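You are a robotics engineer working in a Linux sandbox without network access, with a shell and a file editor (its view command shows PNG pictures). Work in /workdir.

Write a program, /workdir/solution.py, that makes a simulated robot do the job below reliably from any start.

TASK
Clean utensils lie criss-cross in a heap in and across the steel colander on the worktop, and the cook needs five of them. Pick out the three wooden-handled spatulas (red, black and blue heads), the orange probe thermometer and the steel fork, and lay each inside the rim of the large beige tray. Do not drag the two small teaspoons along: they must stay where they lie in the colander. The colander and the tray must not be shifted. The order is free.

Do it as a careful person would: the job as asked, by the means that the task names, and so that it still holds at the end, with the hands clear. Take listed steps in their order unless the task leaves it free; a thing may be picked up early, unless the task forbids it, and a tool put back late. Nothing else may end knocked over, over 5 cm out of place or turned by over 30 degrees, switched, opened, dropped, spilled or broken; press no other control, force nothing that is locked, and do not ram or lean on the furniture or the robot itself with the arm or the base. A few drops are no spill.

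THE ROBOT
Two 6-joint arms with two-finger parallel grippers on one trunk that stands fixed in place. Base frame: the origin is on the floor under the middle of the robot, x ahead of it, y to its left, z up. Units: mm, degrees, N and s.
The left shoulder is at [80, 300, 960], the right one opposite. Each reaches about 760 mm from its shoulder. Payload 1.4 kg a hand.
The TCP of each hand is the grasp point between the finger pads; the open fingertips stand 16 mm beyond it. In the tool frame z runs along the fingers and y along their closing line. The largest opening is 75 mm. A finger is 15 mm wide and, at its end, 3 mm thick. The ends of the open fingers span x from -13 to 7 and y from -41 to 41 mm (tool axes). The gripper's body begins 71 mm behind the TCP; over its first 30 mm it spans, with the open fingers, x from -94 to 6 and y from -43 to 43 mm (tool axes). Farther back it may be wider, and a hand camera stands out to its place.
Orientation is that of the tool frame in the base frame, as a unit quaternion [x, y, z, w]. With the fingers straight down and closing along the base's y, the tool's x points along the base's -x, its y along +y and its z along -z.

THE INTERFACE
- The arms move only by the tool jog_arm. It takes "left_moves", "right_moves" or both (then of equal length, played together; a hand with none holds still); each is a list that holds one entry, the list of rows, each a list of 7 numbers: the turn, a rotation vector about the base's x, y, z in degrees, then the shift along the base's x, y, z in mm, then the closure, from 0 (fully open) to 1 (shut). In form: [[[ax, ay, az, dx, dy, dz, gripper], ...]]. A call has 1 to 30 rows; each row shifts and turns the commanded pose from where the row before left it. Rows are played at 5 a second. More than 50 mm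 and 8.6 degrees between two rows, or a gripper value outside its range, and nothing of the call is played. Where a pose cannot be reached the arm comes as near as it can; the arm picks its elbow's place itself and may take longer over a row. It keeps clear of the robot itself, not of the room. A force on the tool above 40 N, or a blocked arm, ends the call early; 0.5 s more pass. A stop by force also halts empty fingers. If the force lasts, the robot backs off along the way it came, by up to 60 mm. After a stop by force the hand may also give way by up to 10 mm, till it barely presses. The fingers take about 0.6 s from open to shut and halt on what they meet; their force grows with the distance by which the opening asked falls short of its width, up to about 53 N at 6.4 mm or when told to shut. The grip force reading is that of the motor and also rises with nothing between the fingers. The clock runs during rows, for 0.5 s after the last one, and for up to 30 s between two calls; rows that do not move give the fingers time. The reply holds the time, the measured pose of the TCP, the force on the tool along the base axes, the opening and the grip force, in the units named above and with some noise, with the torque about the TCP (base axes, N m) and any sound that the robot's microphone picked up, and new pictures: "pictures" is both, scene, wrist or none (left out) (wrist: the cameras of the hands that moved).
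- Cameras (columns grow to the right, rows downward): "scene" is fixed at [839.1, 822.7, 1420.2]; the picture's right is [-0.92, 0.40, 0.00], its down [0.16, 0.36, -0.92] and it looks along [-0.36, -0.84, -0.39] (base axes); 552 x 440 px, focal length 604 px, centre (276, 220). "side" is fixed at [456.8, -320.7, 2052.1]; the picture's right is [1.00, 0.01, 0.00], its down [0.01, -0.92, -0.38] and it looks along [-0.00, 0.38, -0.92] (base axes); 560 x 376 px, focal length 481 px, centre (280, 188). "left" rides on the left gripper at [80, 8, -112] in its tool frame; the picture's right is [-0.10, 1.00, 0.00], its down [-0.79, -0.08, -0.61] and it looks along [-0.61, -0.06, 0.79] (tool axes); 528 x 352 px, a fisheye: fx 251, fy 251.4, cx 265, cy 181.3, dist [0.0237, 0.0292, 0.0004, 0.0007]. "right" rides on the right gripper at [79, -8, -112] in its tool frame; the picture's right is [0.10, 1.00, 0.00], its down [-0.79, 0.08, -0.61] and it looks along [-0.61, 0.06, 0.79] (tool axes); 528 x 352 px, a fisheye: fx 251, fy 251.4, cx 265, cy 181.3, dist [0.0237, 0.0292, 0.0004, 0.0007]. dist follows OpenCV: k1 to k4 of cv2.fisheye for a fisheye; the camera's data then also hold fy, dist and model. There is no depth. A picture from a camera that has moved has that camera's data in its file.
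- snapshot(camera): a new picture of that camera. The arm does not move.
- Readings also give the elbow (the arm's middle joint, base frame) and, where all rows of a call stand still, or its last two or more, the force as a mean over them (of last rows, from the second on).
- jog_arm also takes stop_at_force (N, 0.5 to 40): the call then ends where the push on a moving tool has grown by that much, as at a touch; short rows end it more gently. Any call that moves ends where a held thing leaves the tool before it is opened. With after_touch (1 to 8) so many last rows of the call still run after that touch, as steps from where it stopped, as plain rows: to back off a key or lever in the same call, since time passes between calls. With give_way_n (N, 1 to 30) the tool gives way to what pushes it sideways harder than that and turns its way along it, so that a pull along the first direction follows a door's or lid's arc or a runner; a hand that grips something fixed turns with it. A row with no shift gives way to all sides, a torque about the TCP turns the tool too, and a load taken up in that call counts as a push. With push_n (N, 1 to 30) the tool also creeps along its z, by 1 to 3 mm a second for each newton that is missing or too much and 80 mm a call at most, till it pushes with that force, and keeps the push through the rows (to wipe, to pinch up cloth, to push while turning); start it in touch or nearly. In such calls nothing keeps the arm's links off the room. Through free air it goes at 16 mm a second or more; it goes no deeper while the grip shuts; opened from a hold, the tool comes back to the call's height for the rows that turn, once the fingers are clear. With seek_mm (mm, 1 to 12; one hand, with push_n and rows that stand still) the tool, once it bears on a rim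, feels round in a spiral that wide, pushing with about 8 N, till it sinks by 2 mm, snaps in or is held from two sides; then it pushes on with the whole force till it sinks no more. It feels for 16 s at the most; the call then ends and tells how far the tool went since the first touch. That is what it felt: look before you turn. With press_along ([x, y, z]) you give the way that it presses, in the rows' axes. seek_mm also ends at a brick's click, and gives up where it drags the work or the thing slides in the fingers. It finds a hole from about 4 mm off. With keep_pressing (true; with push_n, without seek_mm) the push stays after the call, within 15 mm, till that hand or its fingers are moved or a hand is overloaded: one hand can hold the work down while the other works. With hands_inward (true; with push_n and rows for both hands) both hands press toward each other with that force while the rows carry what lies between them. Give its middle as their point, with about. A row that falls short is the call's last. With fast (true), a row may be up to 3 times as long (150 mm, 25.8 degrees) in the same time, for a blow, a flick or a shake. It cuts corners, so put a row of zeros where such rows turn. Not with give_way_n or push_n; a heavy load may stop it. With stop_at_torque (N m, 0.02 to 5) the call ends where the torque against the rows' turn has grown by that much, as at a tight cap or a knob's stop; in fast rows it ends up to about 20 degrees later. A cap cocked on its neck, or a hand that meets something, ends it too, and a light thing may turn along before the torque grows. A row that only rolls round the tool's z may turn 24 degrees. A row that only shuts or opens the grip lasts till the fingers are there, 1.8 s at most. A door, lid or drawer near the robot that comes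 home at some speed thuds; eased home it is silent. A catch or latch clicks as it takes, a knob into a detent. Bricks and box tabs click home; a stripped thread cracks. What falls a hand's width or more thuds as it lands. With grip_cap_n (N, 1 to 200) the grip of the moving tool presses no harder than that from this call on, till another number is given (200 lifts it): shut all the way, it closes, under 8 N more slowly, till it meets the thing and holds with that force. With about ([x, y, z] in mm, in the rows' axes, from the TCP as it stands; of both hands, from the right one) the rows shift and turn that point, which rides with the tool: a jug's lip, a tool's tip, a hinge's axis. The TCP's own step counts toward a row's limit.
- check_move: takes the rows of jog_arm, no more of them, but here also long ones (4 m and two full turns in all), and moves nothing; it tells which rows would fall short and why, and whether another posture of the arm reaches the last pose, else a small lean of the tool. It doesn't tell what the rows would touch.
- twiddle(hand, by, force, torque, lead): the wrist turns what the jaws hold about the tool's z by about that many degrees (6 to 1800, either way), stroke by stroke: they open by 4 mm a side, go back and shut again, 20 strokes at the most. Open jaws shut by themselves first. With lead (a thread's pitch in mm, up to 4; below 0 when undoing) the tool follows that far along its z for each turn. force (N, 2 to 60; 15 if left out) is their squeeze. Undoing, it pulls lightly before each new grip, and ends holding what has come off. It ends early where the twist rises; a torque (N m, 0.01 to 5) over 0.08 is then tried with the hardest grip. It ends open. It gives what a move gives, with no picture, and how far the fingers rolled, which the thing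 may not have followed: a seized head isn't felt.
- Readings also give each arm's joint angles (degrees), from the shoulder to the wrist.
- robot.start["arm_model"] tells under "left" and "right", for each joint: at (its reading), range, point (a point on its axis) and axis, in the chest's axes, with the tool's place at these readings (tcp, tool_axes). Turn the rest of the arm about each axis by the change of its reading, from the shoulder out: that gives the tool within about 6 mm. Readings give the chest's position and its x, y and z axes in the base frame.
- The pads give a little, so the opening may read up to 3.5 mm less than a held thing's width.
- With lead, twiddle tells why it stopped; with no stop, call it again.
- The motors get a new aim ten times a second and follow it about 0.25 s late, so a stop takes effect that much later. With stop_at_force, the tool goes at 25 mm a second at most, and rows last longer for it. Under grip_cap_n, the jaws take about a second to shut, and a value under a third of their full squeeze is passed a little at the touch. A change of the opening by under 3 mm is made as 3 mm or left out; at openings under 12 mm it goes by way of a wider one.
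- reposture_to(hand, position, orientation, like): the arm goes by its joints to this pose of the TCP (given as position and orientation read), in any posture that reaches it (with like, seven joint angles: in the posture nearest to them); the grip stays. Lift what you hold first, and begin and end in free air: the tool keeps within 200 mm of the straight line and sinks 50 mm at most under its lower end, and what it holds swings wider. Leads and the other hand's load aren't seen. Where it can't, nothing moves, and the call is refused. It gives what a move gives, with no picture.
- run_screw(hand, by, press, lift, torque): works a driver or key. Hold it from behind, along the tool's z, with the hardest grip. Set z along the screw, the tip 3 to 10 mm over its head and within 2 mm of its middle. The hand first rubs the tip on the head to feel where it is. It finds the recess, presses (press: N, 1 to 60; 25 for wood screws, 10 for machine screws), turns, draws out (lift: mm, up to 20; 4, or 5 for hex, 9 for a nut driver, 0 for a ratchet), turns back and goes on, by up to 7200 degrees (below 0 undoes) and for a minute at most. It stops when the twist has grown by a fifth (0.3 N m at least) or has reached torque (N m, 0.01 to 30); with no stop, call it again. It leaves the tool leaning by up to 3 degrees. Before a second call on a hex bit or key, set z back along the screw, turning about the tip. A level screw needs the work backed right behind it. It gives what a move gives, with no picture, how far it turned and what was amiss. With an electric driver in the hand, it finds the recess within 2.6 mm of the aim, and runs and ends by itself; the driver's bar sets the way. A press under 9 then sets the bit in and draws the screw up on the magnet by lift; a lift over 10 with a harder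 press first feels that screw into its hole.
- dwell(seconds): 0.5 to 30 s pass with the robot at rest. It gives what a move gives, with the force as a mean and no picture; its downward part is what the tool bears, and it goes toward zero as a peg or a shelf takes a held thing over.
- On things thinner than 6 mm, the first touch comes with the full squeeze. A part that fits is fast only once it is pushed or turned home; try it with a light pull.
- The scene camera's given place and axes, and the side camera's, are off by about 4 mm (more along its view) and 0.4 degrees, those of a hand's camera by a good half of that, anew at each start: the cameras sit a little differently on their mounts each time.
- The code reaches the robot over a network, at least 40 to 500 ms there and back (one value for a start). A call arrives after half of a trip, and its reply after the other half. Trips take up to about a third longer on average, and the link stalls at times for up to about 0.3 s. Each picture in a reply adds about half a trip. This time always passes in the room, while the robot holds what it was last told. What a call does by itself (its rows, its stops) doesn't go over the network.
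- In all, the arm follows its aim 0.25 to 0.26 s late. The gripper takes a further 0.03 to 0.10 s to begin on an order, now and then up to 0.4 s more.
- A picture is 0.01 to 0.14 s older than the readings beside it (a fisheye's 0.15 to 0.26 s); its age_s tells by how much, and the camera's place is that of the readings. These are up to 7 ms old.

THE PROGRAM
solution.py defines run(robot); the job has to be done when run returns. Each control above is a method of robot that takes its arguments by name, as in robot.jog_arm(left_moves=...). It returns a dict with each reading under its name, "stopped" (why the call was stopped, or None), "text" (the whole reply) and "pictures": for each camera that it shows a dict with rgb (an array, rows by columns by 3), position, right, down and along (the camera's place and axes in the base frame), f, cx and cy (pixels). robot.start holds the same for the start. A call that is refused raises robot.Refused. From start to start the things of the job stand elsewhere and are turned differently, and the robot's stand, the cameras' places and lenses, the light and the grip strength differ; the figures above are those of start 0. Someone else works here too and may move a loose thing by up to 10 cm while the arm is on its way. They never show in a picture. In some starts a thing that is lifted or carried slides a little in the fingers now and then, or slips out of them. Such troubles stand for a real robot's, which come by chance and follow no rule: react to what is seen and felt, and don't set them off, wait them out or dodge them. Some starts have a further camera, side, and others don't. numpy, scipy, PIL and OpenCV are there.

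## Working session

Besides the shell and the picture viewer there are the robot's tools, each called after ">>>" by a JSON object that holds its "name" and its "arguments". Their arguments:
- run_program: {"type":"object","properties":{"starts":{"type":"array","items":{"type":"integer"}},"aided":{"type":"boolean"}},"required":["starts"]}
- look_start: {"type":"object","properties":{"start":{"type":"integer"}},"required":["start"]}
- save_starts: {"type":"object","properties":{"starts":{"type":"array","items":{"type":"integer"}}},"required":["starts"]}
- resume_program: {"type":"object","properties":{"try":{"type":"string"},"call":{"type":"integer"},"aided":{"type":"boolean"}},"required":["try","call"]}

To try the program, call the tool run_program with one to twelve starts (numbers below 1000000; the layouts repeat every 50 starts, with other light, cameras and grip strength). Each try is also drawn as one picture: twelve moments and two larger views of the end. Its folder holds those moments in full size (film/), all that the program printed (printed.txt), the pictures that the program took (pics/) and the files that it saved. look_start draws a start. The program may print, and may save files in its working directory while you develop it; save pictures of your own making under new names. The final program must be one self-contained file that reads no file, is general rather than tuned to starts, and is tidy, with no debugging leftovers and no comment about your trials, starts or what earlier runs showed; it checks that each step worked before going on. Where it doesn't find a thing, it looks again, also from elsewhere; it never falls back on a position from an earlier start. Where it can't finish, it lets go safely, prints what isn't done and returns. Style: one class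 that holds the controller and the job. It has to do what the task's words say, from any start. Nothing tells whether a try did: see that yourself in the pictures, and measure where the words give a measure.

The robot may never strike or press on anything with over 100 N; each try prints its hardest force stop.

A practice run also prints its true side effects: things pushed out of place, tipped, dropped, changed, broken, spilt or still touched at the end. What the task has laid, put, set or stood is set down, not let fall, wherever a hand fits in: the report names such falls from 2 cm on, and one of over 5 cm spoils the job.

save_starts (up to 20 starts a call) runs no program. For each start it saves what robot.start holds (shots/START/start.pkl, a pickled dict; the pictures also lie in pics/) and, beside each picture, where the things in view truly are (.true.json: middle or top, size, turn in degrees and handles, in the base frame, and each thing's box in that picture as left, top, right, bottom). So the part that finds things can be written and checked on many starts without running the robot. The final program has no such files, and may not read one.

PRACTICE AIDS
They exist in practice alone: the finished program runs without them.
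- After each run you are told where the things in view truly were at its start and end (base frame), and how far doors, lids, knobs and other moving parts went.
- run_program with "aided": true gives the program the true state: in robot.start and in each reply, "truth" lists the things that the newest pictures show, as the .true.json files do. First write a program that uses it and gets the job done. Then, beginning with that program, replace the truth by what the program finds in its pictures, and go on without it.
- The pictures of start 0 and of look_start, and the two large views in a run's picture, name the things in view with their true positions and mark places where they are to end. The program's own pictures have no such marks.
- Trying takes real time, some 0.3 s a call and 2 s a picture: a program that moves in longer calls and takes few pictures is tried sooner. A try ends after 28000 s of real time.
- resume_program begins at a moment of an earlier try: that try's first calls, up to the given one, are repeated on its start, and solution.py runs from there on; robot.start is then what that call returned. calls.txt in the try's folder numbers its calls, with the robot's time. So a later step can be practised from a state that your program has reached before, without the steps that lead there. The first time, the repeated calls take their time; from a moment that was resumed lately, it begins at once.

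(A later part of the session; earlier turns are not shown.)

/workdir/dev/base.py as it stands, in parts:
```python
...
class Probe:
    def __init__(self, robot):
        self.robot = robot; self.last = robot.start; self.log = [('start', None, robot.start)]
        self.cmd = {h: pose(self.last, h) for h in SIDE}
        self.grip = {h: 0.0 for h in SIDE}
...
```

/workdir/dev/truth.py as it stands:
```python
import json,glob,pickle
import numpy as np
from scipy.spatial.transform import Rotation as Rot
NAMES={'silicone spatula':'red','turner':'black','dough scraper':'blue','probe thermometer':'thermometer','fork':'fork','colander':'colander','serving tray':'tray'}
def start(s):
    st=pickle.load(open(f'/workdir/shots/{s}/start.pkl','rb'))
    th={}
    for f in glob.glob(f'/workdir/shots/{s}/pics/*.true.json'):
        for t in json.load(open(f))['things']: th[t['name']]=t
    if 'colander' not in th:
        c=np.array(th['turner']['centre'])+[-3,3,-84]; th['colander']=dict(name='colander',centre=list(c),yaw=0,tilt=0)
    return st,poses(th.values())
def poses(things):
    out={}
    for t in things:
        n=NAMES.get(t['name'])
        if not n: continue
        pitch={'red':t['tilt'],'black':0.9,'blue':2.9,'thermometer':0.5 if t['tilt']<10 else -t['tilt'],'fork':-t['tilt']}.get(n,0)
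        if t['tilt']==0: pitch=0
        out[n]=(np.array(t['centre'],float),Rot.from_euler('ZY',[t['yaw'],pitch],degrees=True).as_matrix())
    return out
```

View /workdir/dev/v.png

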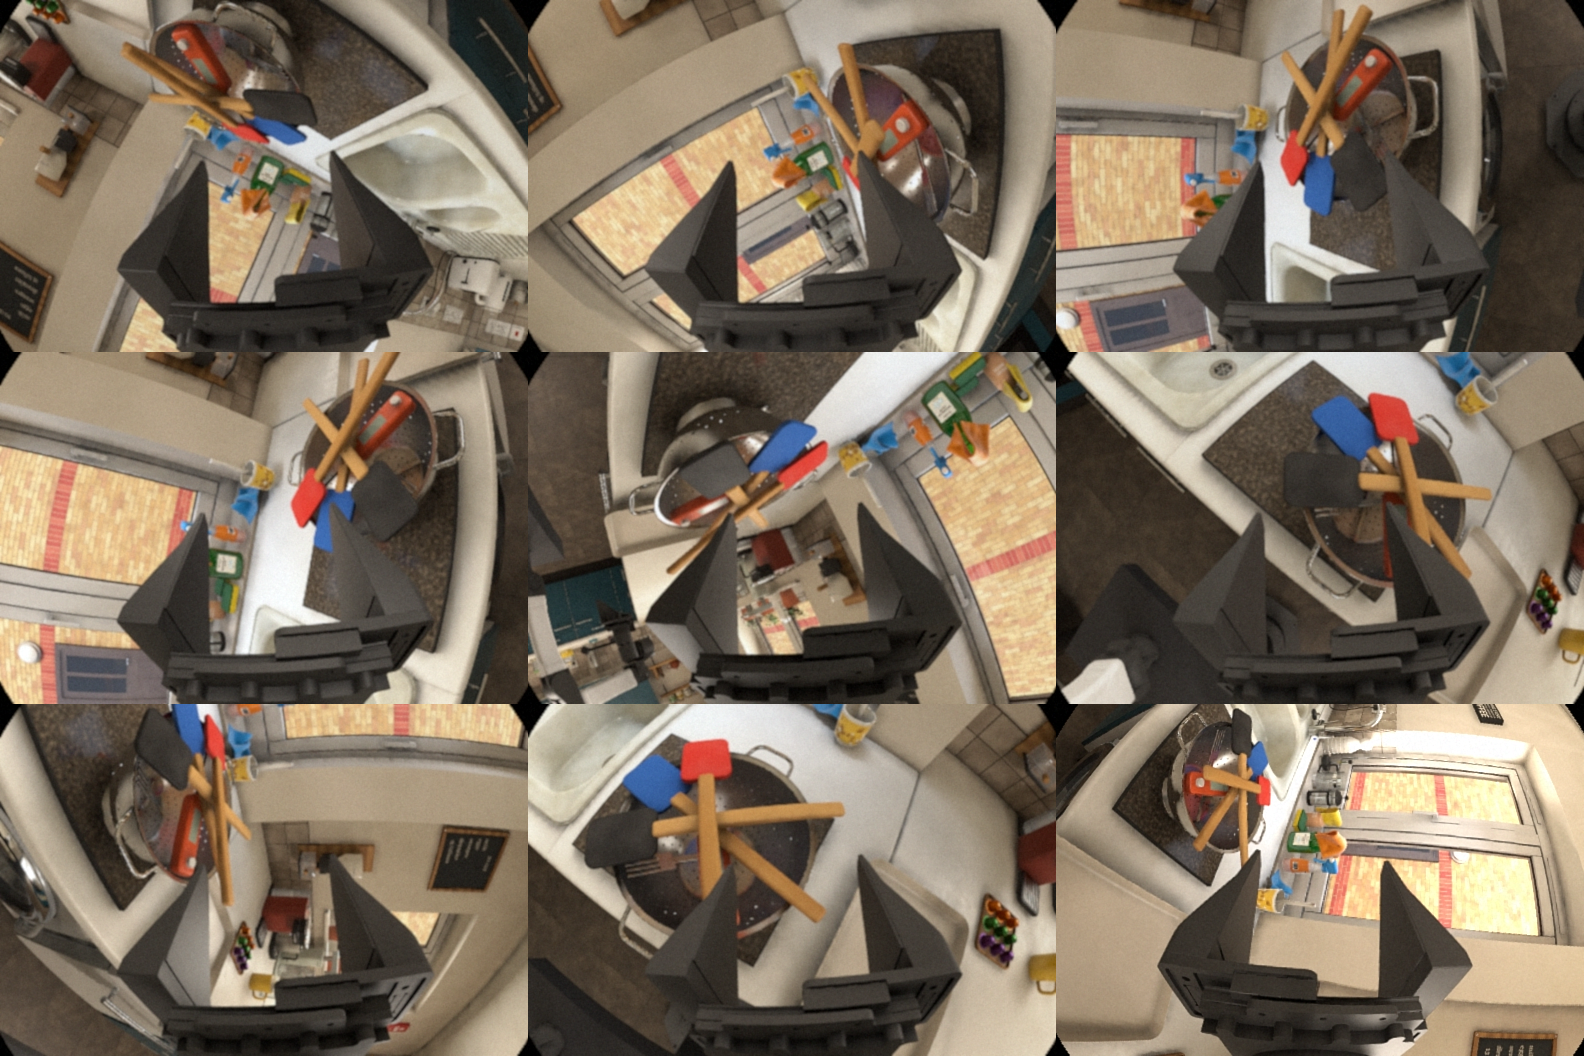

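```bash
mkdir -p /workdir/dev/src; cd /workdir/dev/src
cat > a_geo.py <<'E'
"""Moves five utensils from the heap in the colander onto the tray.

The arms' readings are off by centimetres, so one Kalman filter holds the errors of arms and cameras
together with the poses of the things, and every picture corrects it. Grasps, places and paths are
sampled and checked against that picture of the scene. Lengths are in mm, angles in degrees unless
they are part of a twist (shift, then rotation vector in radians); poses are 4 x 4 matrices.
"""
from collections import namedtuple
from types import SimpleNamespace

import cv2
import numpy as np
from scipy.linalg import block_diag
from scipy.spatial.transform import Rotation

# The arms.
SIDE = {'left': 1.0, 'right': -1.0}
ARM_ROOT = {hand: np.array([60.0, 300.0 * side, 960.0]) for hand, side in SIDE.items()}
SHOULDER, UPPER_ARM, FOREARM, FOREARM_BEND, WRIST = 20.0, 264.0, 252.2, np.radians(13.76), 74.0
WRIST_TO_TCP = np.array([44.0, 0.0, 166.3])
JOINT_LIMITS = np.array([[-148, 173], [-88, 118], [2, 175], [-88, 88], [2, 178], [-118, 118]], float)
JOINT_WEIGHTS = np.array([3.0, 2.5, 2.0, 1.3, 1.2, 0.6])
PARKED = np.array([-25.0, -20.0, 65.0, 70.0, 90.0, 0.0])
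FULL_GAP = 75.0
PAD_DEPTH = 4.0
TIP_GAP = 2.5
RELEASE = 7.0
APPROACH = 45.0

# Spread of an arm's errors: joint zeros, sag per N m, tilt and shift of its root, shift of the tool,
# twist of the camera on its mount.
ARM_ERRORS = np.r_[0.6, 0.6, 0.6, 2.3, 2.3, 2.3, 0.04, 0.06, 0.7, 0.7, 0.015, 0.015, 7, 7, 7,
                   1.5, 1.5, 1.5, 1.3, 1.3, 1.3, 0.003, 0.003, 0.003]
FIXED_CAMERA_ERRORS = np.r_[5, 5, 5, 0.007, 0.007, 0.007]

# The things. Each is made of rounded slabs that lie along its own x axis.
Slab = namedtuple('Slab', 'kind x0 x1 half z0 z1 corner edge')
HANDLE = Slab('wood', -145, 62, 9, -5, 5, 3, 3.7)
HEAD = Slab(None, 60, 145, 30, -4.6, 2, 13, 2.2)
RED, BLUE, BLACK = 'red spatula', 'blue spatula', 'black spatula'
THERMOMETER, FORK, COLANDER, TRAY = 'thermometer', 'fork', 'colander', 'tray'
SHAPES = {
    RED: (HANDLE, HEAD._replace(kind='red')),
    BLUE: (HANDLE, HEAD._replace(kind='blue')),
    BLACK: (HANDLE, HEAD._replace(kind='black')),
    THERMOMETER: (Slab('orange', -110, -2, 16.3, -8.3, 9, 9, 2.1), Slab('steel', -2, 110, 1.8, -1.8, 1.8, 1, 1.7)),
    FORK: (Slab('steel', -95, 36, 5, -1.7, 1.7, 2, 1), Slab('steel', 36, 96, 12, -1.5, 1.5, 2, 1)),
    COLANDER: (Slab('rim', -119.4, 119.4, 119.4, -3, 3, 119.4, 3), Slab('rim', -113, 113, 113, -3, -3, 113, 0)),
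    TRAY: (Slab('rim', -175, 175, 137.5, 23, 25, 31, 1),),
}
UTENSILS = (RED, BLUE, BLACK, THERMOMETER, FORK)
# Where along a utensil the fingers may close, and where it balances.
GRIP_SPAN = {RED: (-130, 45, 10), BLUE: (-130, 45, 10), BLACK: (-130, 45, 10),
             THERMOMETER: (-75, -15, -45), FORK: (-60, 24, 0)}
# The colander's origin is the middle of its rim, the tray's the middle of its floor.
BOWL_RADIUS, BOWL_WALL, BOWL_DEPTH, COLANDER_HEIGHT, COLANDER_REACH = 115.5, 4.5, 100.0, 124.0, 150.0
TRAY_WALL, TRAY_FLOOR = 20.0, 3.0
WORKTOP, HEAP_HEIGHT = 910.0, 230.0


def unit(v):
    return v / np.maximum(np.linalg.norm(v, axis=-1, keepdims=True), 1e-9)


def frame(position=(0, 0, 0), axes=np.eye(3)):
    position = np.asarray(position, float)
    pose = np.zeros(np.broadcast_shapes(position.shape[:-1], axes.shape[:-2]) + (4, 4))
    pose[..., :3, :3], pose[..., :3, 3], pose[..., 3, 3] = axes, position, 1
    return pose


def shift(x=0.0, y=0.0, z=0.0):
    return frame(np.stack(np.broadcast_arrays(x, y, z), -1))


def rotation(vector):
    return Rotation.from_rotvec(np.reshape(vector, (-1, 3))).as_matrix().reshape(np.shape(vector) + (3,))


def turn(axis, degrees):
    return frame(axes=rotation(np.radians(degrees)[..., None] * np.eye(3)['xyz'.index(axis)]))


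def invert(pose):
    back = np.swapaxes(pose[..., :3, :3], -1, -2)
    return frame(-(back @ pose[..., :3, 3:])[..., 0], back)


def apply(pose, points):
    return points @ np.swapaxes(pose[..., :3, :3], -1, -2) + pose[..., None, :3, 3]


def nudge(pose, twist):
    """Shifts a pose and turns it about its own origin, in the base's axes."""
    return frame(pose[..., :3, 3] + twist[..., :3], rotation(twist[..., 3:]) @ pose[..., :3, :3])


def twist_between(start, end):
    turned = end[..., :3, :3] @ np.swapaxes(start[..., :3, :3], -1, -2)
    vector = Rotation.from_matrix(turned.reshape(-1, 3, 3)).as_rotvec().reshape(turned.shape[:-1])
    return np.concatenate([end[..., :3, 3] - start[..., :3, 3], vector], -1)


def grid(*values):
    return [axis.ravel() for axis in np.meshgrid(*values, indexing='ij')]


def arm_plane(heading):
    cos, sin = np.cos(heading), np.sin(heading)
    return np.stack([cos, sin, 0 * cos], -1), np.stack([-sin, cos, 0 * cos], -1)


def pitched(outward, angle):
    return np.cos(angle)[..., None] * outward - np.sin(angle)[..., None] * np.array([0, 0, 1.0])


def forward(hand, joints):
    """Pose of the TCP, and the places of shoulder, elbow and the two wrist joints."""
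    side, q = SIDE[hand], np.moveaxis(np.radians(joints), -1, 0)
    outward, across = arm_plane(-side * q[0])
    pitch = q[1] + q[2] + q[3] - np.pi / 2
    along, normal = pitched(outward, pitch), pitched(outward, pitch + np.pi / 2)
    shoulder = ARM_ROOT[hand] + SHOULDER * outward
    elbow = shoulder + UPPER_ARM * pitched(outward, q[1] - np.pi / 2)
    wrist = elbow + FOREARM * pitched(outward, pitch - q[3] - FOREARM_BEND)
    knuckle = wrist + WRIST * along
    z = np.sin(q[4])[..., None] * along - side * np.cos(q[4])[..., None] * across
    x = np.cos(q[5])[..., None] * normal - side * np.sin(q[5])[..., None] * np.cross(z, normal)
    axes = np.stack([x, np.cross(z, x), z], -1)
    return frame(knuckle + axes @ WRIST_TO_TCP, axes), np.stack([shoulder, elbow, wrist, knuckle], -2)


def inverse(hand, pose):
    """Joint angles for a pose of the TCP, and the reach to spare in mm."""
    side, x, z = SIDE[hand], pose[..., :3, 0], pose[..., :3, 2]
    knuckle = pose[..., :3, 3] - pose[..., :3, :3] @ WRIST_TO_TCP - ARM_ROOT[hand]
    heading = np.arctan2(knuckle[..., 1], knuckle[..., 0])
    outward, across = arm_plane(heading)
    pitch = np.arctan2(-z[..., 2], (z * outward).sum(-1))
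    out = (knuckle * outward).sum(-1) - SHOULDER - WRIST * np.cos(pitch)
    up = knuckle[..., 2] + WRIST * np.sin(pitch)
    span, rise = np.hypot(out, up), np.arctan2(up, out)
    at_shoulder = np.arccos(np.clip((UPPER_ARM**2 + span**2 - FOREARM**2) / (2 * UPPER_ARM * span), -1, 1))
    at_wrist = np.arccos(np.clip((FOREARM**2 + span**2 - UPPER_ARM**2) / (2 * FOREARM * span), -1, 1))
    normal = pitched(outward, pitch + np.pi / 2)
    joints = [-side * heading,
              np.pi / 2 - rise - at_shoulder,
              at_shoulder + at_wrist + FOREARM_BEND,
              pitch + rise - at_wrist - FOREARM_BEND,
              np.arccos(np.clip(-side * (z * across).sum(-1), -1, 1)),
              -side * np.arctan2((x * np.cross(z, normal)).sum(-1), (x * normal).sum(-1))]
    return np.degrees(np.stack(joints, -1)), UPPER_ARM + FOREARM - span


def joint_errors(joints, errors):
    """How far the joints truly stand from their readings: their zeros and their sag under gravity."""
    q = np.moveaxis(np.radians(joints), -1, 0)
    wrist = (0.83 + 0.44 * np.sin(q[4])) * np.sin(q[1] + q[2] + q[3])
    elbow = wrist + 4.6 * np.sin(q[1] + q[2] - FOREARM_BEND)
    knuckle = -0.44 * np.cos(q[4]) * np.cos(q[1] + q[2] + q[3])
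    sag = np.stack([elbow + 7.5 * np.sin(q[1]), elbow, wrist, knuckle], -1) * errors[..., 6:10]
    return errors[..., :6] + sag @ np.eye(6)[1:5]


def root_error(hand, errors):
    tilt = rotation(errors[..., 10:12] @ np.eye(3)[:2])
    return frame(ARM_ROOT[hand] + errors[..., 12:15], tilt) @ frame(-ARM_ROOT[hand])


def true_forward(hand, joints, errors):
    pose, links = forward(hand, joints + joint_errors(joints, errors))
    root = root_error(hand, errors)
    return root @ pose @ frame(errors[..., 15:18]), apply(root, links)


def gripper_spheres(gap):
    """Spheres (x, y, z, radius) in the tool frame that cover fingers, body and camera."""
    spheres = []
    for z in (14.3, 10, 5, -1, -8, -16, -25, -36, -48, -61):
        radius = np.interp(z, (-61, -43, -25, 14), (13, 10, 5, 1.7))
        back = np.interp(z, (-61, -55, -38, -2, 16), (-92, -70, -44, -18, -2))
        for x in np.linspace(back + radius, 5 - radius, 2 + (z < 0) + (z < -40)):
            spheres += [(x, side * (gap / 2 + radius), z, radius) for side in (1, -1)]
    spheres += [(x, y, -85, 17) for x in (-84, -57, -31, -4) for y in (-32, 0, 32)]
    spheres += [(-44, 0, z, 35) for z in (-115, -150, -185)]
    spheres += [(x, 0, -120, 11) for x in (5, 30, 55)] + [(86, y, -120, 23) for y in (-8, 8)]
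    return np.array(spheres)


def utensil_spheres(name):
    spheres = []
    for slab in SHAPES[name]:
        radius = (slab.z1 - slab.z0) / 2
        along = np.linspace(slab.x0 + radius, slab.x1 - radius, 2 + int((slab.x1 - slab.x0) / 16))
        across = np.linspace(radius - slab.half, slab.half - radius, 1 + int(np.ceil((slab.half - radius) / 15)))
        spheres += [(x, y, slab.z0 + radius, radius) for x in along for y in across]
    return np.array(spheres)


def moved(pose, spheres):
    centres = apply(pose, spheres[..., :3])
    return np.concatenate([centres, np.broadcast_to(spheres[..., 3:], centres.shape[:-1] + (1,))], -1)


def beyond_outline(slab, points):
    """Signed distance from a slab's outline, seen along its z axis."""
    x = np.abs(points[..., 0] - (slab.x0 + slab.x1) / 2) - (slab.x1 - slab.x0) / 2 + slab.corner
    y = np.abs(points[..., 1]) - slab.half + slab.corner
    return np.hypot(np.maximum(x, 0), np.maximum(y, 0)) + np.minimum(np.maximum(x, y), 0) - slab.corner


def box_distance(sideways, upward):
    return np.hypot(np.maximum(sideways, 0), np.maximum(upward, 0)) + np.minimum(np.maximum(sideways, upward), 0)


def distance(name, points):
    """Distance from a thing's surface of points that are given in its own frame."""
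    z = points[..., 2]
    if name == COLANDER:
        radius = np.hypot(points[..., 0], points[..., 1])
        wall = np.hypot(np.hypot(radius, np.minimum(z, 0)) - BOWL_RADIUS, np.maximum(z, 0)) - BOWL_WALL
        bottom = box_distance(radius - 65, z + BOWL_DEPTH)
        ears = box_distance(np.maximum(BOWL_RADIUS - radius, radius - COLANDER_REACH), np.abs(z + 2) - 4)
        return np.minimum(wall, np.minimum(bottom, ears))
    if name == TRAY:
        rim = SHAPES[TRAY][0]
        return box_distance(np.abs(beyond_outline(rim, points) + 7) - 7, z - rim.z1)
    return np.min([box_distance(beyond_outline(slab, points), np.maximum(z - slab.z1, slab.z0 - z))
                   for slab in SHAPES[name]], 0)


def shortfall(value, wanted):
    return np.maximum(1 - value / wanted, 0) ** 2
E
cat > d_plan.py <<'E'

    # Planning.

    def tool(self, hand, joints=None):
        """True pose of the TCP at these joint readings, or at the present ones."""
        return true_forward(hand, self.joints(hand) if joints is None else joints, self.errors[hand])[0]

    def solve(self, hand, poses):
        """Joint readings that truly bring the TCP to these poses, and their slack, below 0 if out of reach."""
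        errors = self.errors[hand]
        joints, reach = inverse(hand, invert(root_error(hand, errors)) @ poses @ frame(-errors[15:18]))
        joints = joints - joint_errors(joints - errors[:6], errors)
        free = np.minimum(joints - JOINT_LIMITS[:, 0], JOINT_LIMITS[:, 1] - joints).min(-1)
        return joints, np.minimum(free - 2, reach / 2 - 4)

    def arm_spheres(self, hand, joints, gap, load=None):
        pose, links = true_forward(hand, joints, self.errors[hand])
        spheres = gripper_spheres(gap) if load is None else np.vstack([gripper_spheres(gap), load])
        steps = np.linspace(0, 3, 13)[2:, None]
        centres = np.maximum(1 - np.abs(steps - np.arange(4)), 0) @ links
        arm = np.concatenate([centres, np.full(centres.shape[:-1] + (1,), 46.0)], -1)
        return np.concatenate([moved(pose, spheres), arm], -2)

    def clearance(self, spheres, skip=(), ground=np.inf):
        """Smallest gap between each set of spheres and the scene, whose ground is no higher than given."""
        points = spheres[..., :3].astype(np.float32)
        if TRAY not in self.pose or COLANDER not in self.pose:
            return (points[..., 2] - spheres[..., 3] - np.where(points[..., 0] > 230, WORKTOP + HEAP_HEIGHT, 0)).min(-1)
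        local = {name: apply(invert(pose).astype(np.float32), points) for name, pose in self.pose.items()
                 if name not in skip}
        floor, stand = self.pose[TRAY][2, 3], self.pose[COLANDER][2, 3] - COLANDER_HEIGHT
        by_colander = np.hypot(local[COLANDER][..., 0], local[COLANDER][..., 1]) < 2 * COLANDER_REACH
        level = np.minimum(np.where(by_colander, max(stand, floor + 5), floor + 5), ground)
        over_tray = beyond_outline(SHAPES[TRAY][0], local[TRAY]) < 0
        gaps = np.where(over_tray, local[TRAY][..., 2], points[..., 2] - level)
        for name in local:
            gaps = np.minimum(gaps, distance(name, local[name]))
        return (gaps - spheres[..., 3]).min(-1)

    def grasps(self, hand, name):
        """Poses of the tool in the utensil's frame at which it can be taken, with their costs."""
        first, last, balance = GRIP_SPAN[name]
        along, flip, roll, lean = grid(np.linspace(first, last, 2 + (last - first) // 16), (0, 180),
                                       np.arange(-32, 33, 8), np.arange(-12, 79, 6))
        holds = shift(along) @ turn('z', flip) @ turn('x', roll) @ turn('y', 180 - lean) @ shift(z=-PAD_DEPTH)
        costs = ((along - balance) / 90) ** 2 + (roll / 24) ** 2 + (lean / 90) ** 2
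        poses = self.pose[name] @ holds
        joints, slack = self.solve(hand, shift(z=np.array([[0], [APPROACH / 2], [APPROACH]])) @ poses)
        slack = slack.min(0)
        able = slack > 0
        holds, costs, joints = holds[able], costs[able] + shortfall(slack[able], 4), joints[:, able]
        if not able.any():
            return holds, costs
        width, ground = 2 * SHAPES[name][0].half, self.lowest(name)
        room = self.clearance(self.arm_spheres(hand, joints, width + 20), ground=ground).min(0)
        shut = self.arm_spheres(hand, joints[0], width + 4)
        room = np.minimum(room, self.clearance(shut, skip=[name], ground=ground))
        pinch = (distance(name, apply(invert(self.pose[name]), shut[..., :3])) - shut[..., 3]).min(-1)
        able = (room > 2) & (pinch > 0)
        return holds[able], (costs + 6 * shortfall(room, 9))[able]

    def lowest(self, name):
        spheres = moved(self.pose[name], utensil_spheres(name))
        return (spheres[:, 2] - spheres[:, 3]).min()

    def slots(self, name):
        """Level poses on the tray's floor for a utensil, with their costs."""
        spheres = utensil_spheres(name)
        headings = np.arange(0, 360, 15) if name in (THERMOMETER, FORK) else np.add.outer((0, 180), (-12, -6, 0, 6, 12)).ravel()
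        x, y, heading = grid(np.arange(-90, 91, 15), np.arange(-102, 103, 6), headings)
        slots = shift(x, y) @ turn('z', heading)
        inside = -(beyond_outline(SHAPES[TRAY][0], apply(slots, spheres[:, :3])) + spheres[:, 3]).max(-1) - TRAY_WALL
        able = inside > 2
        slots, inside, heading = self.pose[TRAY] @ slots[able], inside[able], heading[able]
        away = unit((self.pose[TRAY] - self.pose[COLANDER])[:3, 3] * [1, 1, 0])
        costs = 3 * shortfall(inside, 10) + 2 * np.abs(np.sin(np.radians(heading)))
        if name not in (THERMOMETER, FORK):
            costs += (100 - (slots - self.pose[TRAY])[:, :3, 3] @ away) / 30
        lying = moved(slots @ shift(z=-SHAPES[name][0].z0), spheres)
        height = np.zeros(len(slots))
        for other in set(UTENSILS) & set(self.pose) - {name}:
            room = (distance(other, apply(invert(self.pose[other]), lying[..., :3])) - lying[..., 3]).min(-1)
            costs += np.where(room < 3, 100 if other == THERMOMETER else 10, 2 * shortfall(room, 12))
            height = np.where(room < 3, np.maximum(height, 2 * SHAPES[other][0].z1), height)
        return slots @ shift(z=height), costs

    def placement(self, hand, name, holds, costs):
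        """The cheapest way to lay a utensil down from one of these holds.

        The hand may come down steeper or flatter than it holds the utensil, which then pivots between the
        pads as its lower end meets the floor."""
        index, roll, pivot = grid(np.arange(len(holds)), np.arange(-20, 21, 10), np.arange(-48, 49, 8))
        rests = turn('x', roll) @ holds[index] @ shift(z=PAD_DEPTH) @ turn('y', pivot) @ shift(z=-PAD_DEPTH)
        gap = 2 * SHAPES[name][0].half + RELEASE
        fingers, load = moved(rests, gripper_spheres(gap)), moved(turn('x', roll), utensil_spheres(name))
        height = np.maximum(TIP_GAP + (fingers[..., 3] - fingers[..., 2]).max(-1), (load[..., 3] - load[..., 2]).max(-1))
        fall = height + SHAPES[name][0].z0
        costs = costs[index] + (roll / 20) ** 2 + np.abs(pivot) / 16 + (pivot != 0) + (np.maximum(fall - 11, 0) / 3) ** 2
        rests = shift(z=height) @ rests
        slots, slot_costs = self.slots(name)
        usable = np.nonzero(fall < 24)[0]
        if not len(usable):
            return None
        rest = self.rng.choice(usable, 150000, p=softmin(costs[usable], 2.5))
        slot = self.rng.choice(len(slots), len(rest), p=softmin(slot_costs, 5.0))
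        rest, slot = np.divmod(np.unique(rest * len(slots) + slot), len(slots))
        joints, slack = self.solve(hand, slots[slot] @ rests[rest])
        rest, slot, joints, slack = rest[slack > 0], slot[slack > 0], joints[slack > 0], slack[slack > 0]
        poses = slots[slot] @ rests[rest]
        above, slack_above = self.solve(hand, shift(z=APPROACH) @ poses)
        slack = np.minimum(slack, slack_above)
        totals = np.where(slack > 0, costs[rest] + slot_costs[slot] + shortfall(slack, 4), np.inf)
        best = None
        for batch in np.array_split(np.argsort(totals), 1 + len(totals) // 400)[:20]:
            if not len(batch) or totals[batch[0]] >= (best.cost if best else np.inf):
                break
            spheres = self.arm_spheres(hand, np.stack([joints[batch], above[batch]]), gap)
            spheres[..., 2] += 6
            room = self.clearance(spheres, skip=[name]).min(0)
            final = np.where(room > 4, totals[batch] + 8 * shortfall(room, 8), np.inf)
            if final.min() < (best.cost if best else np.inf):
                k = batch[final.argmin()]
                best = SimpleNamespace(hand=hand, name=name, cost=final.min(), hold=holds[index[rest[k]]], pose=poses[k],
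                                       pivot=pivot[rest[k]], fall=fall[rest[k]], roll=roll[rest[k]], slot=slots[slot[k]],
                                       parts=(costs[rest[k]], slot_costs[slot[k]], slack[k], room[final.argmin()]))
        return best

    def plan(self, name, hands=SIDE):
        """The cheapest grasp with one of these hands from which the utensil can also be laid down."""
        plans = []
        for hand in hands:
            holds, costs = self.grasps(hand, name)
            if len(holds):
                best = np.argsort(costs + self.rng.random(len(costs)))[:250]
                plans.append(self.placement(hand, name, holds[best], costs[best]))
        return min(filter(None, plans), key=lambda plan: plan.cost, default=None)
E
cat >> a_geo.py <<'E'


def softmin(costs, scale):
    weights = np.exp((costs.min() - costs) / scale)
    return weights / weights.sum()
E
cd ..
cat > tplan.py <<'E'
import sys,time,pickle; sys.path.insert(0,'/workdir/dev')
import truth
src=open('src/a_geo.py').read()+'\nclass Job:\n    def __init__(s): pass\n'+open('src/d_plan.py').read()
exec(src)
np.set_printoptions(precision=1,suppress=True,linewidth=200)
N={'red':RED,'blue':BLUE,'black':BLACK,'thermometer':THERMOMETER,'fork':FORK,'colander':COLANDER,'tray':TRAY}
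def world(o):
    P={N[k]:frame(p,R) for k,(p,R) in o.items()}
    P[COLANDER]=P[COLANDER]@shift(z=62)
    if TRAY in P: P[TRAY]=P[TRAY]@shift(z=-11)
    return P
if __name__=='__main__':
  out={}
  for s in map(int,sys.argv[1:]):
    j=Job(); j.rng=np.random.default_rng(0); j.errors={h:np.zeros(24) for h in SIDE}; j.pose=world(truth.start(s)[1]); t=time.time()
    print('start',s,j.pose[COLANDER][:2,3],j.pose[TRAY][:2,3])
    for n in (RED,BLACK,BLUE,THERMOMETER,FORK):
        p=j.plan(n)
        if not p: print('  ',n,'NONE',[len(j.grasps(h,n)[0]) for h in SIDE]); j.pose.pop(n); continue
        z=p.hold[:3,2]; sl=invert(j.pose[TRAY])@p.slot
        print('  ',n[:5],p.hand[0],'cost %.1f'%p.cost,'u %.0f lean %.0f roll %.0f'%(p.hold[0,3]+PAD_DEPTH*z[0],np.degrees(np.arcsin(z[0])),np.degrees(np.arcsin(p.hold[2,1]))),'piv',p.pivot,'rho',p.roll,'fall %.0f'%p.fall,'slot',sl[:3,3],'%.0f'%np.degrees(np.arctan2(sl[1,0],sl[0,0])),np.array(p.parts))
        j.pose[n]=p.slot@shift(z=-SHAPES[n][0].z0)
    out[s]=j.pose
  print('t',time.time()-t)
E
python tplan.py 0 14 36 23 40 19
```

```text
start 0 [643. 260.] [455. -88.]
   red s l cost 6.5 u -82 lean 78 roll -16 piv 32 rho 0 fall 12 slot [  0. -78.   0.] 0 [ 5.4  1.1 19.9  8.5]
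   black spatula NONE [0, 0]
   blue spatula NONE [0, 0]
   therm l cost 1.4 u -75 lean 48 roll -16 piv 0 rho 0 fall 11 slot [ 0. 48.  0.] 0 [ 1.4  0.  56.9  8.5]
   fork NONE [0, 0]
start 14 [617. 160.] [ 655. -188.]
   red s r cost 7.2 u -130 lean 78 roll 0 piv 32 rho 0 fall 9 slot [  0. -78.   0.] 0 [ 6.5  0.8 63.2  8.5]
   black spatula NONE [0, 0]
   blue  r cost 12.3 u -130 lean 78 roll -16 piv 32 rho 0 fall 12 slot [ 0. -6.  0.] 0 [ 9.1  3.1 56.6  8.5]
   therm r cost 4.0 u -60 lean 72 roll 0 piv 24 rho 0 fall 5 slot [-30.  60.   0.] 0 [ 4.   0.  41.5  8.5]
   fork NONE [0, 0]
start 36 [691. 210.] [ 505. -138.]
   red spatula NONE [0, 0]
   black spatula NONE [0, 0]
   blue spatula NONE [0, 0]
   therm l cost 7.2 u -45 lean 78 roll 0 piv 32 rho 0 fall 5 slot [-30.  78.   0.] 0 [ 7.2  0.  26.9  8.5]
   fork NONE [0, 0]
start 23 [409. 210.] [ 455. -138.]
   red s l cost 4.3 u -50 lean 48 roll -16 piv 0 rho 0 fall 12 slot [  0. -60.   0.] 0 [2.4 1.4 3.2 5.9]
   black l cost 5.5 u -50 lean -42 roll -8 piv 0 rho 10 fall 13 slot [ 0. 18.  0.] 180 [1.5 3.9 3.3 8.5]
   blue  r cost 8.5 u -98 lean 48 roll -16 piv 0 rho 0 fall 12 slot [ 0. 66.  0.] 0 [ 2.9  5.6 41.1  8.5]
   therm l cost 5.2 u -45 lean 48 roll -8 piv 0 rho -20 fall 14 slot [-15. -96.   0.] 0 [2.6 1.5 8.1 5.1]
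   fork l cost 0.6 u -4 lean -42 roll 0 piv 0 rho 0 fall 12 slot [-45.  96.   0.] 180 [ 0.4  0.1 30.8  8.5]
start 40 [528. 110.] [ 605. -238.]
   red s r cost 4.2 u -66 lean 60 roll -8 piv 16 rho 0 fall 11 slot [  0. -78.   0.] 0 [ 3.4  0.8 60.2  8.5]
   black spatula NONE [9, 0]
   blue  r cost 6.9 u -50 lean 66 roll -8 piv 24 rho 0 fall 11 slot [  0. -12.   0.] 6 [ 3.6  3.3 48.1  8.5]
   thermometer NONE [0, 0]
   fork l cost 32.5 u 10 lean -54 roll 32 piv 8 rho -20 fall 16 slot [-75.   6.  10.] 90 [10.5 22.   8.   8.7]
start 19 [ 645. -140.] [ 455. -488.]
   red s r cost 5.0 u -66 lean 72 roll -8 piv 24 rho 0 fall 10 slot [  0. -78.   0.] 0 [ 4.   1.1 55.2  8.5]
   black spatula NONE [0, 0]
   blue spatula NONE [0, 0]
   therm r cost 0.5 u -75 lean 48 roll -8 piv 0 rho 0 fall 8 slot [15.  0.  0.] 0 [ 0.5  0.  43.6  8.5]
   fork NONE [0, 0]
t 0.6587879657745361
```

```bash
cd /workdir/dev
python - <<'E'
import re
p='src/d_plan.py'; s=open(p).read()
s=s.replace("np.arange(-32, 33, 8), np.arange(-12, 79, 6))","np.arange(-56, 57, 7), np.arange(-12, 79, 6))")
s=s.replace("""        joints, slack = self.solve(hand, shift(z=np.array([[0], [APPROACH / 2], [APPROACH]])) @ poses)
""","""        joints, slack = self.solve(hand, np.stack([poses, backed_off(poses, APPROACH / 3), backed_off(poses, APPROACH),
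                                                   shift(z=LIFT) @ poses]))
""")
s=s.replace("room = self.clearance(self.arm_spheres(hand, joints, width + 20), ground=ground).min(0)","room = self.clearance(self.arm_spheres(hand, joints[:3], width + 20), ground=ground).min(0)")
open(p,'w').write(s)
p='src/a_geo.py'; s=open(p).read()
s=s.replace("APPROACH = 45.0\n","APPROACH = 45.0\nLIFT = 18.0\n")
s=s.replace('''def gripper_spheres(gap):''','''def backed_off(pose, length):
    """The tool drawn back and up, in the plane between its fingers."""
    return pose @ frame(length * unit(unit(pose[..., 2, :3] * [1, 0, 1]) - [0, 0, 1]))


def gripper_spheres(gap):''')
open(p,'w').write(s)
E
sed -i "s/np.degrees(np.arcsin(p.hold\[2,1\]))/np.degrees(np.arcsin(p.hold[2,1]))/" tplan.py
python tplan.py 0 14 36 23 40 19 4 11 8
```

```text
start 0 [643. 260.] [455. -88.]
   red s l cost 5.2 u -66 lean 48 roll -35 piv 0 rho 10 fall 14 slot [  0. -78.   0.] 0 [ 4.2  1.1 33.3  8.5]
   black l cost 11.1 u 45 lean -30 roll 35 piv 0 rho 20 fall 13 slot [ 0. 42.  0.] 168 [5.9 5.2 4.  8.5]
   blue  l cost 17.2 u 29 lean 36 roll -42 piv 0 rho 10 fall 15 slot [  0. -78.  10.] 0 [ 6.2 11.1  4.3  8.5]
   therm l cost 0.7 u -45 lean 48 roll -14 piv 0 rho 0 fall 10 slot [-15. -18.   0.] 0 [ 0.7  0.  38.6  8.5]
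   fork NONE [0, 0]
start 14 [617. 160.] [ 655. -188.]
   red s r cost 6.4 u -114 lean 78 roll 0 piv 32 rho 0 fall 9 slot [  0. -78.   0.] 0 [ 5.7  0.8 63.   8.5]
   black spatula NONE [10, 0]
   blue  r cost 10.2 u -130 lean 78 roll -7 piv 32 rho 0 fall 10 slot [ 0. -6.  0.] 0 [ 7.1  3.1 60.2  8.5]
   therm r cost 3.1 u -45 lean 72 roll 0 piv 24 rho 0 fall 5 slot [-30.  72.   0.] 0 [ 3.1  0.  33.3  8.5]
   fork NONE [0, 0]
start 36 [691. 210.] [ 505. -138.]
   red s l cost 8.4 u -66 lean 48 roll -49 piv 0 rho 20 fall 14 slot [  0. -78.   0.] 0 [7.4 1.  8.7 8.5]
   black l cost 15.2 u 45 lean -18 roll 56 piv 16 rho -10 fall 16 slot [  0. -18.   0.] 12 [11.8  3.4  5.1  8.5]
   blue  l cost 15.4 u 29 lean 24 roll -56 piv 0 rho 20 fall 16 slot [ 0. 78.  0.] 0 [9.7 5.7 5.9 8.5]
   therm l cost 4.8 u -45 lean 66 roll -14 piv 16 rho 0 fall 10 slot [-30.  36.   0.] 0 [ 4.   0.7 35.2  7.8]
   fork NONE [0, 0]
start 23 [409. 210.] [ 455. -138.]
   red s l cost 3.2 u -66 lean 48 roll -21 piv 0 rho 0 fall 13 slot [  0. -72.   0.] 0 [2.3 1.  8.9 8.5]
   black l cost 5.5 u -35 lean -42 roll -14 piv 0 rho 10 fall 14 slot [  0. -18.   0.] 180 [2.7 2.7 4.1 8.5]
   blue  r cost 6.2 u -82 lean 48 roll -14 piv 0 rho 0 fall 12 slot [ 0. 30.  0.] 0 [ 1.7  4.4 45.4  8.5]
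   therm l cost 0.2 u -30 lean 30 roll -7 piv 0 rho 0 fall 9 slot [-15.  84.   0.] 0 [ 0.2  0.  18.9  8.5]
   fork l cost 4.7 u 10 lean -48 roll -14 piv 0 rho 10 fall 15 slot [-45. -96.   0.] 180 [2.8 1.1 1.9 6.1]
start 40 [528. 110.] [ 605. -238.]
   red s r cost 3.6 u -130 lean 48 roll 0 piv 0 rho 0 fall 9 slot [  0. -78.   0.] 0 [ 2.8  0.8 48.3  8.5]
   black r cost 12.1 u 29 lean 30 roll -49 piv 0 rho 0 fall 17 slot [  0. -18.   0.] 12 [8.8 3.3 3.8 8.5]
   blue  r cost 8.1 u -66 lean 48 roll -21 piv 0 rho 10 fall 11 slot [ 0. 66.  0.] 6 [ 2.1  6.  58.6  8.5]
   thermometer NONE [0, 0]
   fork l cost 34.2 u -4 lean -48 roll 35 piv 24 rho -20 fall 17 slot [-75.  24.  10.] 60 [11.5 22.6  4.5 10.3]
start 19 [ 645. -140.] [ 455. -488.]
   red s r cost 4.9 u -66 lean 72 roll 0 piv 24 rho 0 fall 9 slot [  0. -78.   0.] 0 [ 3.9  1.1 51.9  8.5]
   black r cost 9.2 u 45 lean -24 roll 42 piv 0 rho 20 fall 14 slot [  0. -30.   0.] 180 [6.6 2.6 6.9 8.5]
   blue  r cost 9.0 u -82 lean 48 roll -35 piv 0 rho 10 fall 14 slot [ 0. 18.  0.] 0 [ 5.1  4.  29.8  8.5]
   therm r cost 0.4 u -60 lean 48 roll -7 piv 0 rho 0 fall 8 slot [-30.  78.   0.] 0 [ 0.4  0.  30.9  8.5]
   fork NONE [0, 0]
start 4 [658. 110.] [ 505. -238.]
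   red s r cost 6.6 u -114 lean 78 roll 0 piv 32 rho 0 fall 9 slot [  0. -78.   0.] 0 [ 5.7  1.  33.7  8.5]
   black l cost 16.1 u 45 lean -24 roll 56 piv 24 rho -10 fall 16 slot [ 0. -6.  0.] 12 [12.3  3.7  4.1  8.5]
   blue  l cost 18.4 u 29 lean 12 roll -49 piv -24 rho 10 fall 16 slot [ 0. 84.  0.] 0 [10.1  8.2  3.8  7.8]
   therm r cost 5.0 u -45 lean 72 roll 0 piv 24 rho 10 fall 9 slot [-30.  48.   0.] 0 [ 3.4  1.5 41.3  7. ]
   fork NONE [0, 0]
start 11 [668. 210.] [ 505. -138.]
   red s l cost 7.1 u -82 lean 48 roll -42 piv 0 rho 10 fall 15 slot [  0. -78.   0.] 0 [ 6.1  1.  16.8  8.5]
   black l cost 14.7 u 45 lean -18 roll 56 piv 16 rho -10 fall 16 slot [  0. -18.   0.] 12 [11.3  3.4  5.1  8.5]
   blue  l cost 13.4 u 29 lean 30 roll -49 piv 0 rho 20 fall 15 slot [ 0. 78.  0.] 0 [7.6 5.8 6.9 8.5]
   therm l cost 2.8 u -60 lean 42 roll -28 piv 0 rho 10 fall 12 slot [-30.  36.   0.] 0 [ 2.1  0.7 33.8  8.5]
   fork NONE [0, 0]
start 8 [602. 110.] [ 605. -238.]
   red s r cost 5.3 u -98 lean 72 roll 0 piv 24 rho 0 fall 9 slot [  0. -78.   0.] 0 [ 4.6  0.7 55.7  8.5]
   black spatula NONE [11, 0]
   blue  r cost 8.0 u -82 lean 78 roll -7 piv 32 rho 0 fall 10 slot [ 0. -6.  0.] 0 [ 4.9  3.1 64.5  8.5]
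   therm r cost 2.4 u -75 lean 54 roll -7 piv 8 rho 0 fall 8 slot [-30.  42.   0.] 0 [ 2.4  0.  62.8  8.5]
   fork NONE [0, 0]
t 2.3086016178131104
```

```bash
cd /workdir/dev
cat > tfam.py <<'E'
from tplan import *
def fam(j,hand,name,us,rolls,width,chis=(0,),face=False):
    along, flip, roll, lean,chi = grid(us,(0,180),rolls,np.arange(-12,91,6),chis)
    holds = shift(along) @ turn('z', flip) @ turn('x', roll) @turn('z',chi)@ turn('y', 180 - lean) @ shift(z=-PAD_DEPTH)
    poses=j.pose[name]@holds
    joints, slack = j.solve(hand, np.stack([poses, backed_off(poses, 15), backed_off(poses, APPROACH), shift(z=LIFT) @ poses]))
    a=slack.min(0)>0
    if not a.any(): return 'reach'
    room=j.clearance(j.arm_spheres(hand,joints[:3,a],min(75,width+20))).min(0)
    b=room>3
    if not b.any(): return 'coll%d'%a.sum()
    dev=np.abs(np.abs(roll[a][b])-90*face); k=np.argmin(dev+np.abs(lean[a][b])/100+2*np.abs(chi[a][b]))
    return 'n%d psi%d u%d lean%d chi%d room%.0f'%(b.sum(),roll[a][b][k],along[a][b][k],lean[a][b][k]*(1 if flip[a][b][k]==0 else -1),chi[a][b][k],room[b][k])
for s in map(int,sys.argv[1:]):
    j=Job(); j.errors={h:np.zeros(24) for h in SIDE}; j.pose=world(truth.start(s)[1])
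    print('start',s,j.pose[COLANDER][:2,3],j.pose[TRAY][:2,3])
    E=np.arange(-60,61,5); F=np.r_[np.arange(55,126,5),-np.arange(55,126,5)]
    for n in (RED,BLACK,BLUE,THERMOMETER,FORK):
        for h in SIDE:
            if n==FORK: r=[fam(j,h,n,np.arange(-60,25,12),E,10),fam(j,h,n,np.arange(48,85,12),E,24),fam(j,h,n,np.arange(-60,73,12),F,10,face=True)]
            elif n==THERMOMETER: r=[fam(j,h,n,np.arange(-90,-10,12),E,33),fam(j,h,n,np.arange(15,100,12),np.arange(-90,91,10),4)]
            else: r=[fam(j,h,n,np.arange(-135,46,15),E,18),fam(j,h,n,np.arange(80,131,10),E,60),fam(j,h,n,np.arange(-135,46,15),F,18,face=True)]
            if any(x!='reach' for x in r): print('   ',n[:5],h[0],' | '.join(r))
        j.pose.pop(n)
E
python tfam.py 0 36 4 14 19 40
```

```text
start 0 [643. 260.] [455. -88.]
    red s l n769 psi0 u-135 lean84 chi0 room10 | coll239 | n992 psi90 u-135 lean0 chi0 room4
    red s r n33 psi0 u-135 lean90 chi0 room10 | reach | n230 psi90 u-135 lean66 chi0 room14
    black l n19 psi35 u45 lean-30 chi0 room4 | n202 psi0 u90 lean-66 chi0 room3 | n12 psi65 u45 lean-18 chi0 room3
    blue  l n121 psi-45 u-90 lean0 chi0 room4 | n6 psi45 u80 lean0 chi0 room4 | n43 psi-65 u30 lean30 chi0 room4
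    blue  r coll38 | reach | coll680
    therm l n202 psi0 u-78 lean60 chi0 room7 | n12 psi-40 u15 lean30 chi0 room9
    therm r coll136 | reach
    fork l n2 psi5 u24 lean-72 chi0 room3 | coll529 | coll2549
start 36 [691. 210.] [ 505. -138.]
    red s l n428 psi-10 u-90 lean90 chi0 room9 | coll3 | n891 psi90 u-135 lean0 chi0 room4
    red s r n31 psi0 u-135 lean90 chi0 room10 | reach | n220 psi90 u-135 lean72 chi0 room14
    black l n8 psi45 u45 lean-30 chi0 room4 | n160 psi0 u100 lean-66 chi0 room7 | n8 psi65 u45 lean-18 chi0 room3
    blue  l n39 psi-55 u30 lean0 chi0 room4 | coll201 | n42 psi-65 u30 lean30 chi0 room4
    blue  r coll3 | reach | coll592
    therm l n42 psi-5 u-54 lean72 chi0 room4 | coll680
    therm r coll123 | reach
    fork l coll423 | coll362 | coll2098
start 4 [658. 110.] [ 505. -238.]
    red s l n362 psi50 u-135 lean0 chi0 room9 | coll13 | n899 psi90 u-135 lean0 chi0 room4
    red s r n348 psi0 u-135 lean78 chi0 room10 | reach | n651 psi-90 u-135 lean30 chi0 room11
    black l n6 psi50 u45 lean-30 chi0 room4 | n210 psi0 u100 lean-54 chi0 room7 | n8 psi65 u45 lean-18 chi0 room3
    black r reach | reach | coll1594
    blue  l n57 psi-50 u30 lean0 chi0 room6 | coll370 | n41 psi-65 u30 lean30 chi0 room4
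    blue  r n20 psi0 u-135 lean90 chi0 room10 | reach | coll2613
    therm l n47 psi-30 u-42 lean54 chi0 room4 | n5 psi50 u39 lean12 chi0 room7
    therm r n13 psi0 u-78 lean66 chi0 room4 | coll36
    fork l coll573 | coll443 | coll2330
    fork r reach | reach | coll1330
start 14 [617. 160.] [ 655. -188.]
    red s l n742 psi-15 u-90 lean90 chi0 room9 | coll298 | n916 psi90 u-135 lean0 chi0 room4
    red s r n363 psi0 u-135 lean78 chi0 room10 | reach | n649 psi-90 u-135 lean42 chi0 room14
    black l n19 psi30 u45 lean-30 chi0 room4 | n254 psi0 u100 lean-48 chi0 room7 | n11 psi65 u45 lean-18 chi0 room3
    black r reach | reach | coll1991
    blue  l n149 psi-40 u30 lean0 chi0 room6 | n17 psi40 u80 lean0 chi0 room9 | n43 psi-65 u30 lean30 chi0 room4
    blue  r n70 psi0 u-135 lean84 chi0 room10 | reach | coll2422
    therm l n206 psi0 u-66 lean72 chi0 room4 | n32 psi-40 u15 lean24 chi0 room10
    therm r n13 psi0 u-78 lean66 chi0 room4 | coll44
    fork l n8 psi0 u24 lean-72 chi0 room3 | n4 psi0 u48 lean-66 chi0 room8 | coll2762
    fork r reach | reach | coll1427
start 19 [ 645. -140.] [ 455. -488.]
    red s l reach | reach | n75 psi90 u-135 lean0 chi0 room4
    red s r n830 psi0 u-135 lean66 chi0 room10 | coll115 | n1007 psi90 u-135 lean0 chi0 room4
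    black l coll229 | n142 psi0 u120 lean-60 chi0 room6 | coll434
    black r n29 psi40 u45 lean-30 chi0 room4 | n8 psi35 u80 lean-42 chi0 room7 | n19 psi-65 u45 lean12 chi0 room3
    blue  l reach | coll46 | coll824
    blue  r n105 psi-35 u-90 lean48 chi0 room5 | n1 psi50 u80 lean12 chi0 room5 | n30 psi-65 u30 lean30 chi0 room4
    therm l reach | coll158
    therm r n179 psi0 u-90 lean48 chi0 room5 | coll866
    fork l reach | coll95 | coll616
    fork r coll603 | coll382 | coll2099
start 40 [528. 110.] [ 605. -238.]
    red s l n1120 psi-10 u-30 lean66 chi0 room9 | coll881 | n650 psi90 u-135 lean12 chi0 room5
    red s r n1150 psi0 u-135 lean48 chi0 room10 | coll141 | n685 psi-90 u-135 lean48 chi0 room5
    black l n100 psi15 u45 lean-30 chi0 room4 | n187 psi0 u90 lean-36 chi0 room5 | n27 psi65 u45 lean-6 chi0 room5
    black r n73 psi-50 u30 lean0 chi0 room6 | coll301 | n59 psi65 u45 lean-6 chi0 room5
    blue  l n835 psi-25 u-30 lean0 chi0 room9 | n43 psi25 u80 lean0 chi0 room8 | n142 psi-60 u-60 lean0 chi0 room5
    blue  r n259 psi0 u-90 lean66 chi0 room8 | coll254 | n35 psi-60 u-60 lean6 chi0 room5
    therm l coll1161 | n69 psi0 u75 lean30 chi0 room7
    therm r coll1582 | coll926
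    fork l n54 psi0 u12 lean-54 chi0 room9 | n43 psi0 u48 lean-54 chi0 room10 | coll3107
    fork r coll638 | coll316 | coll1780
```

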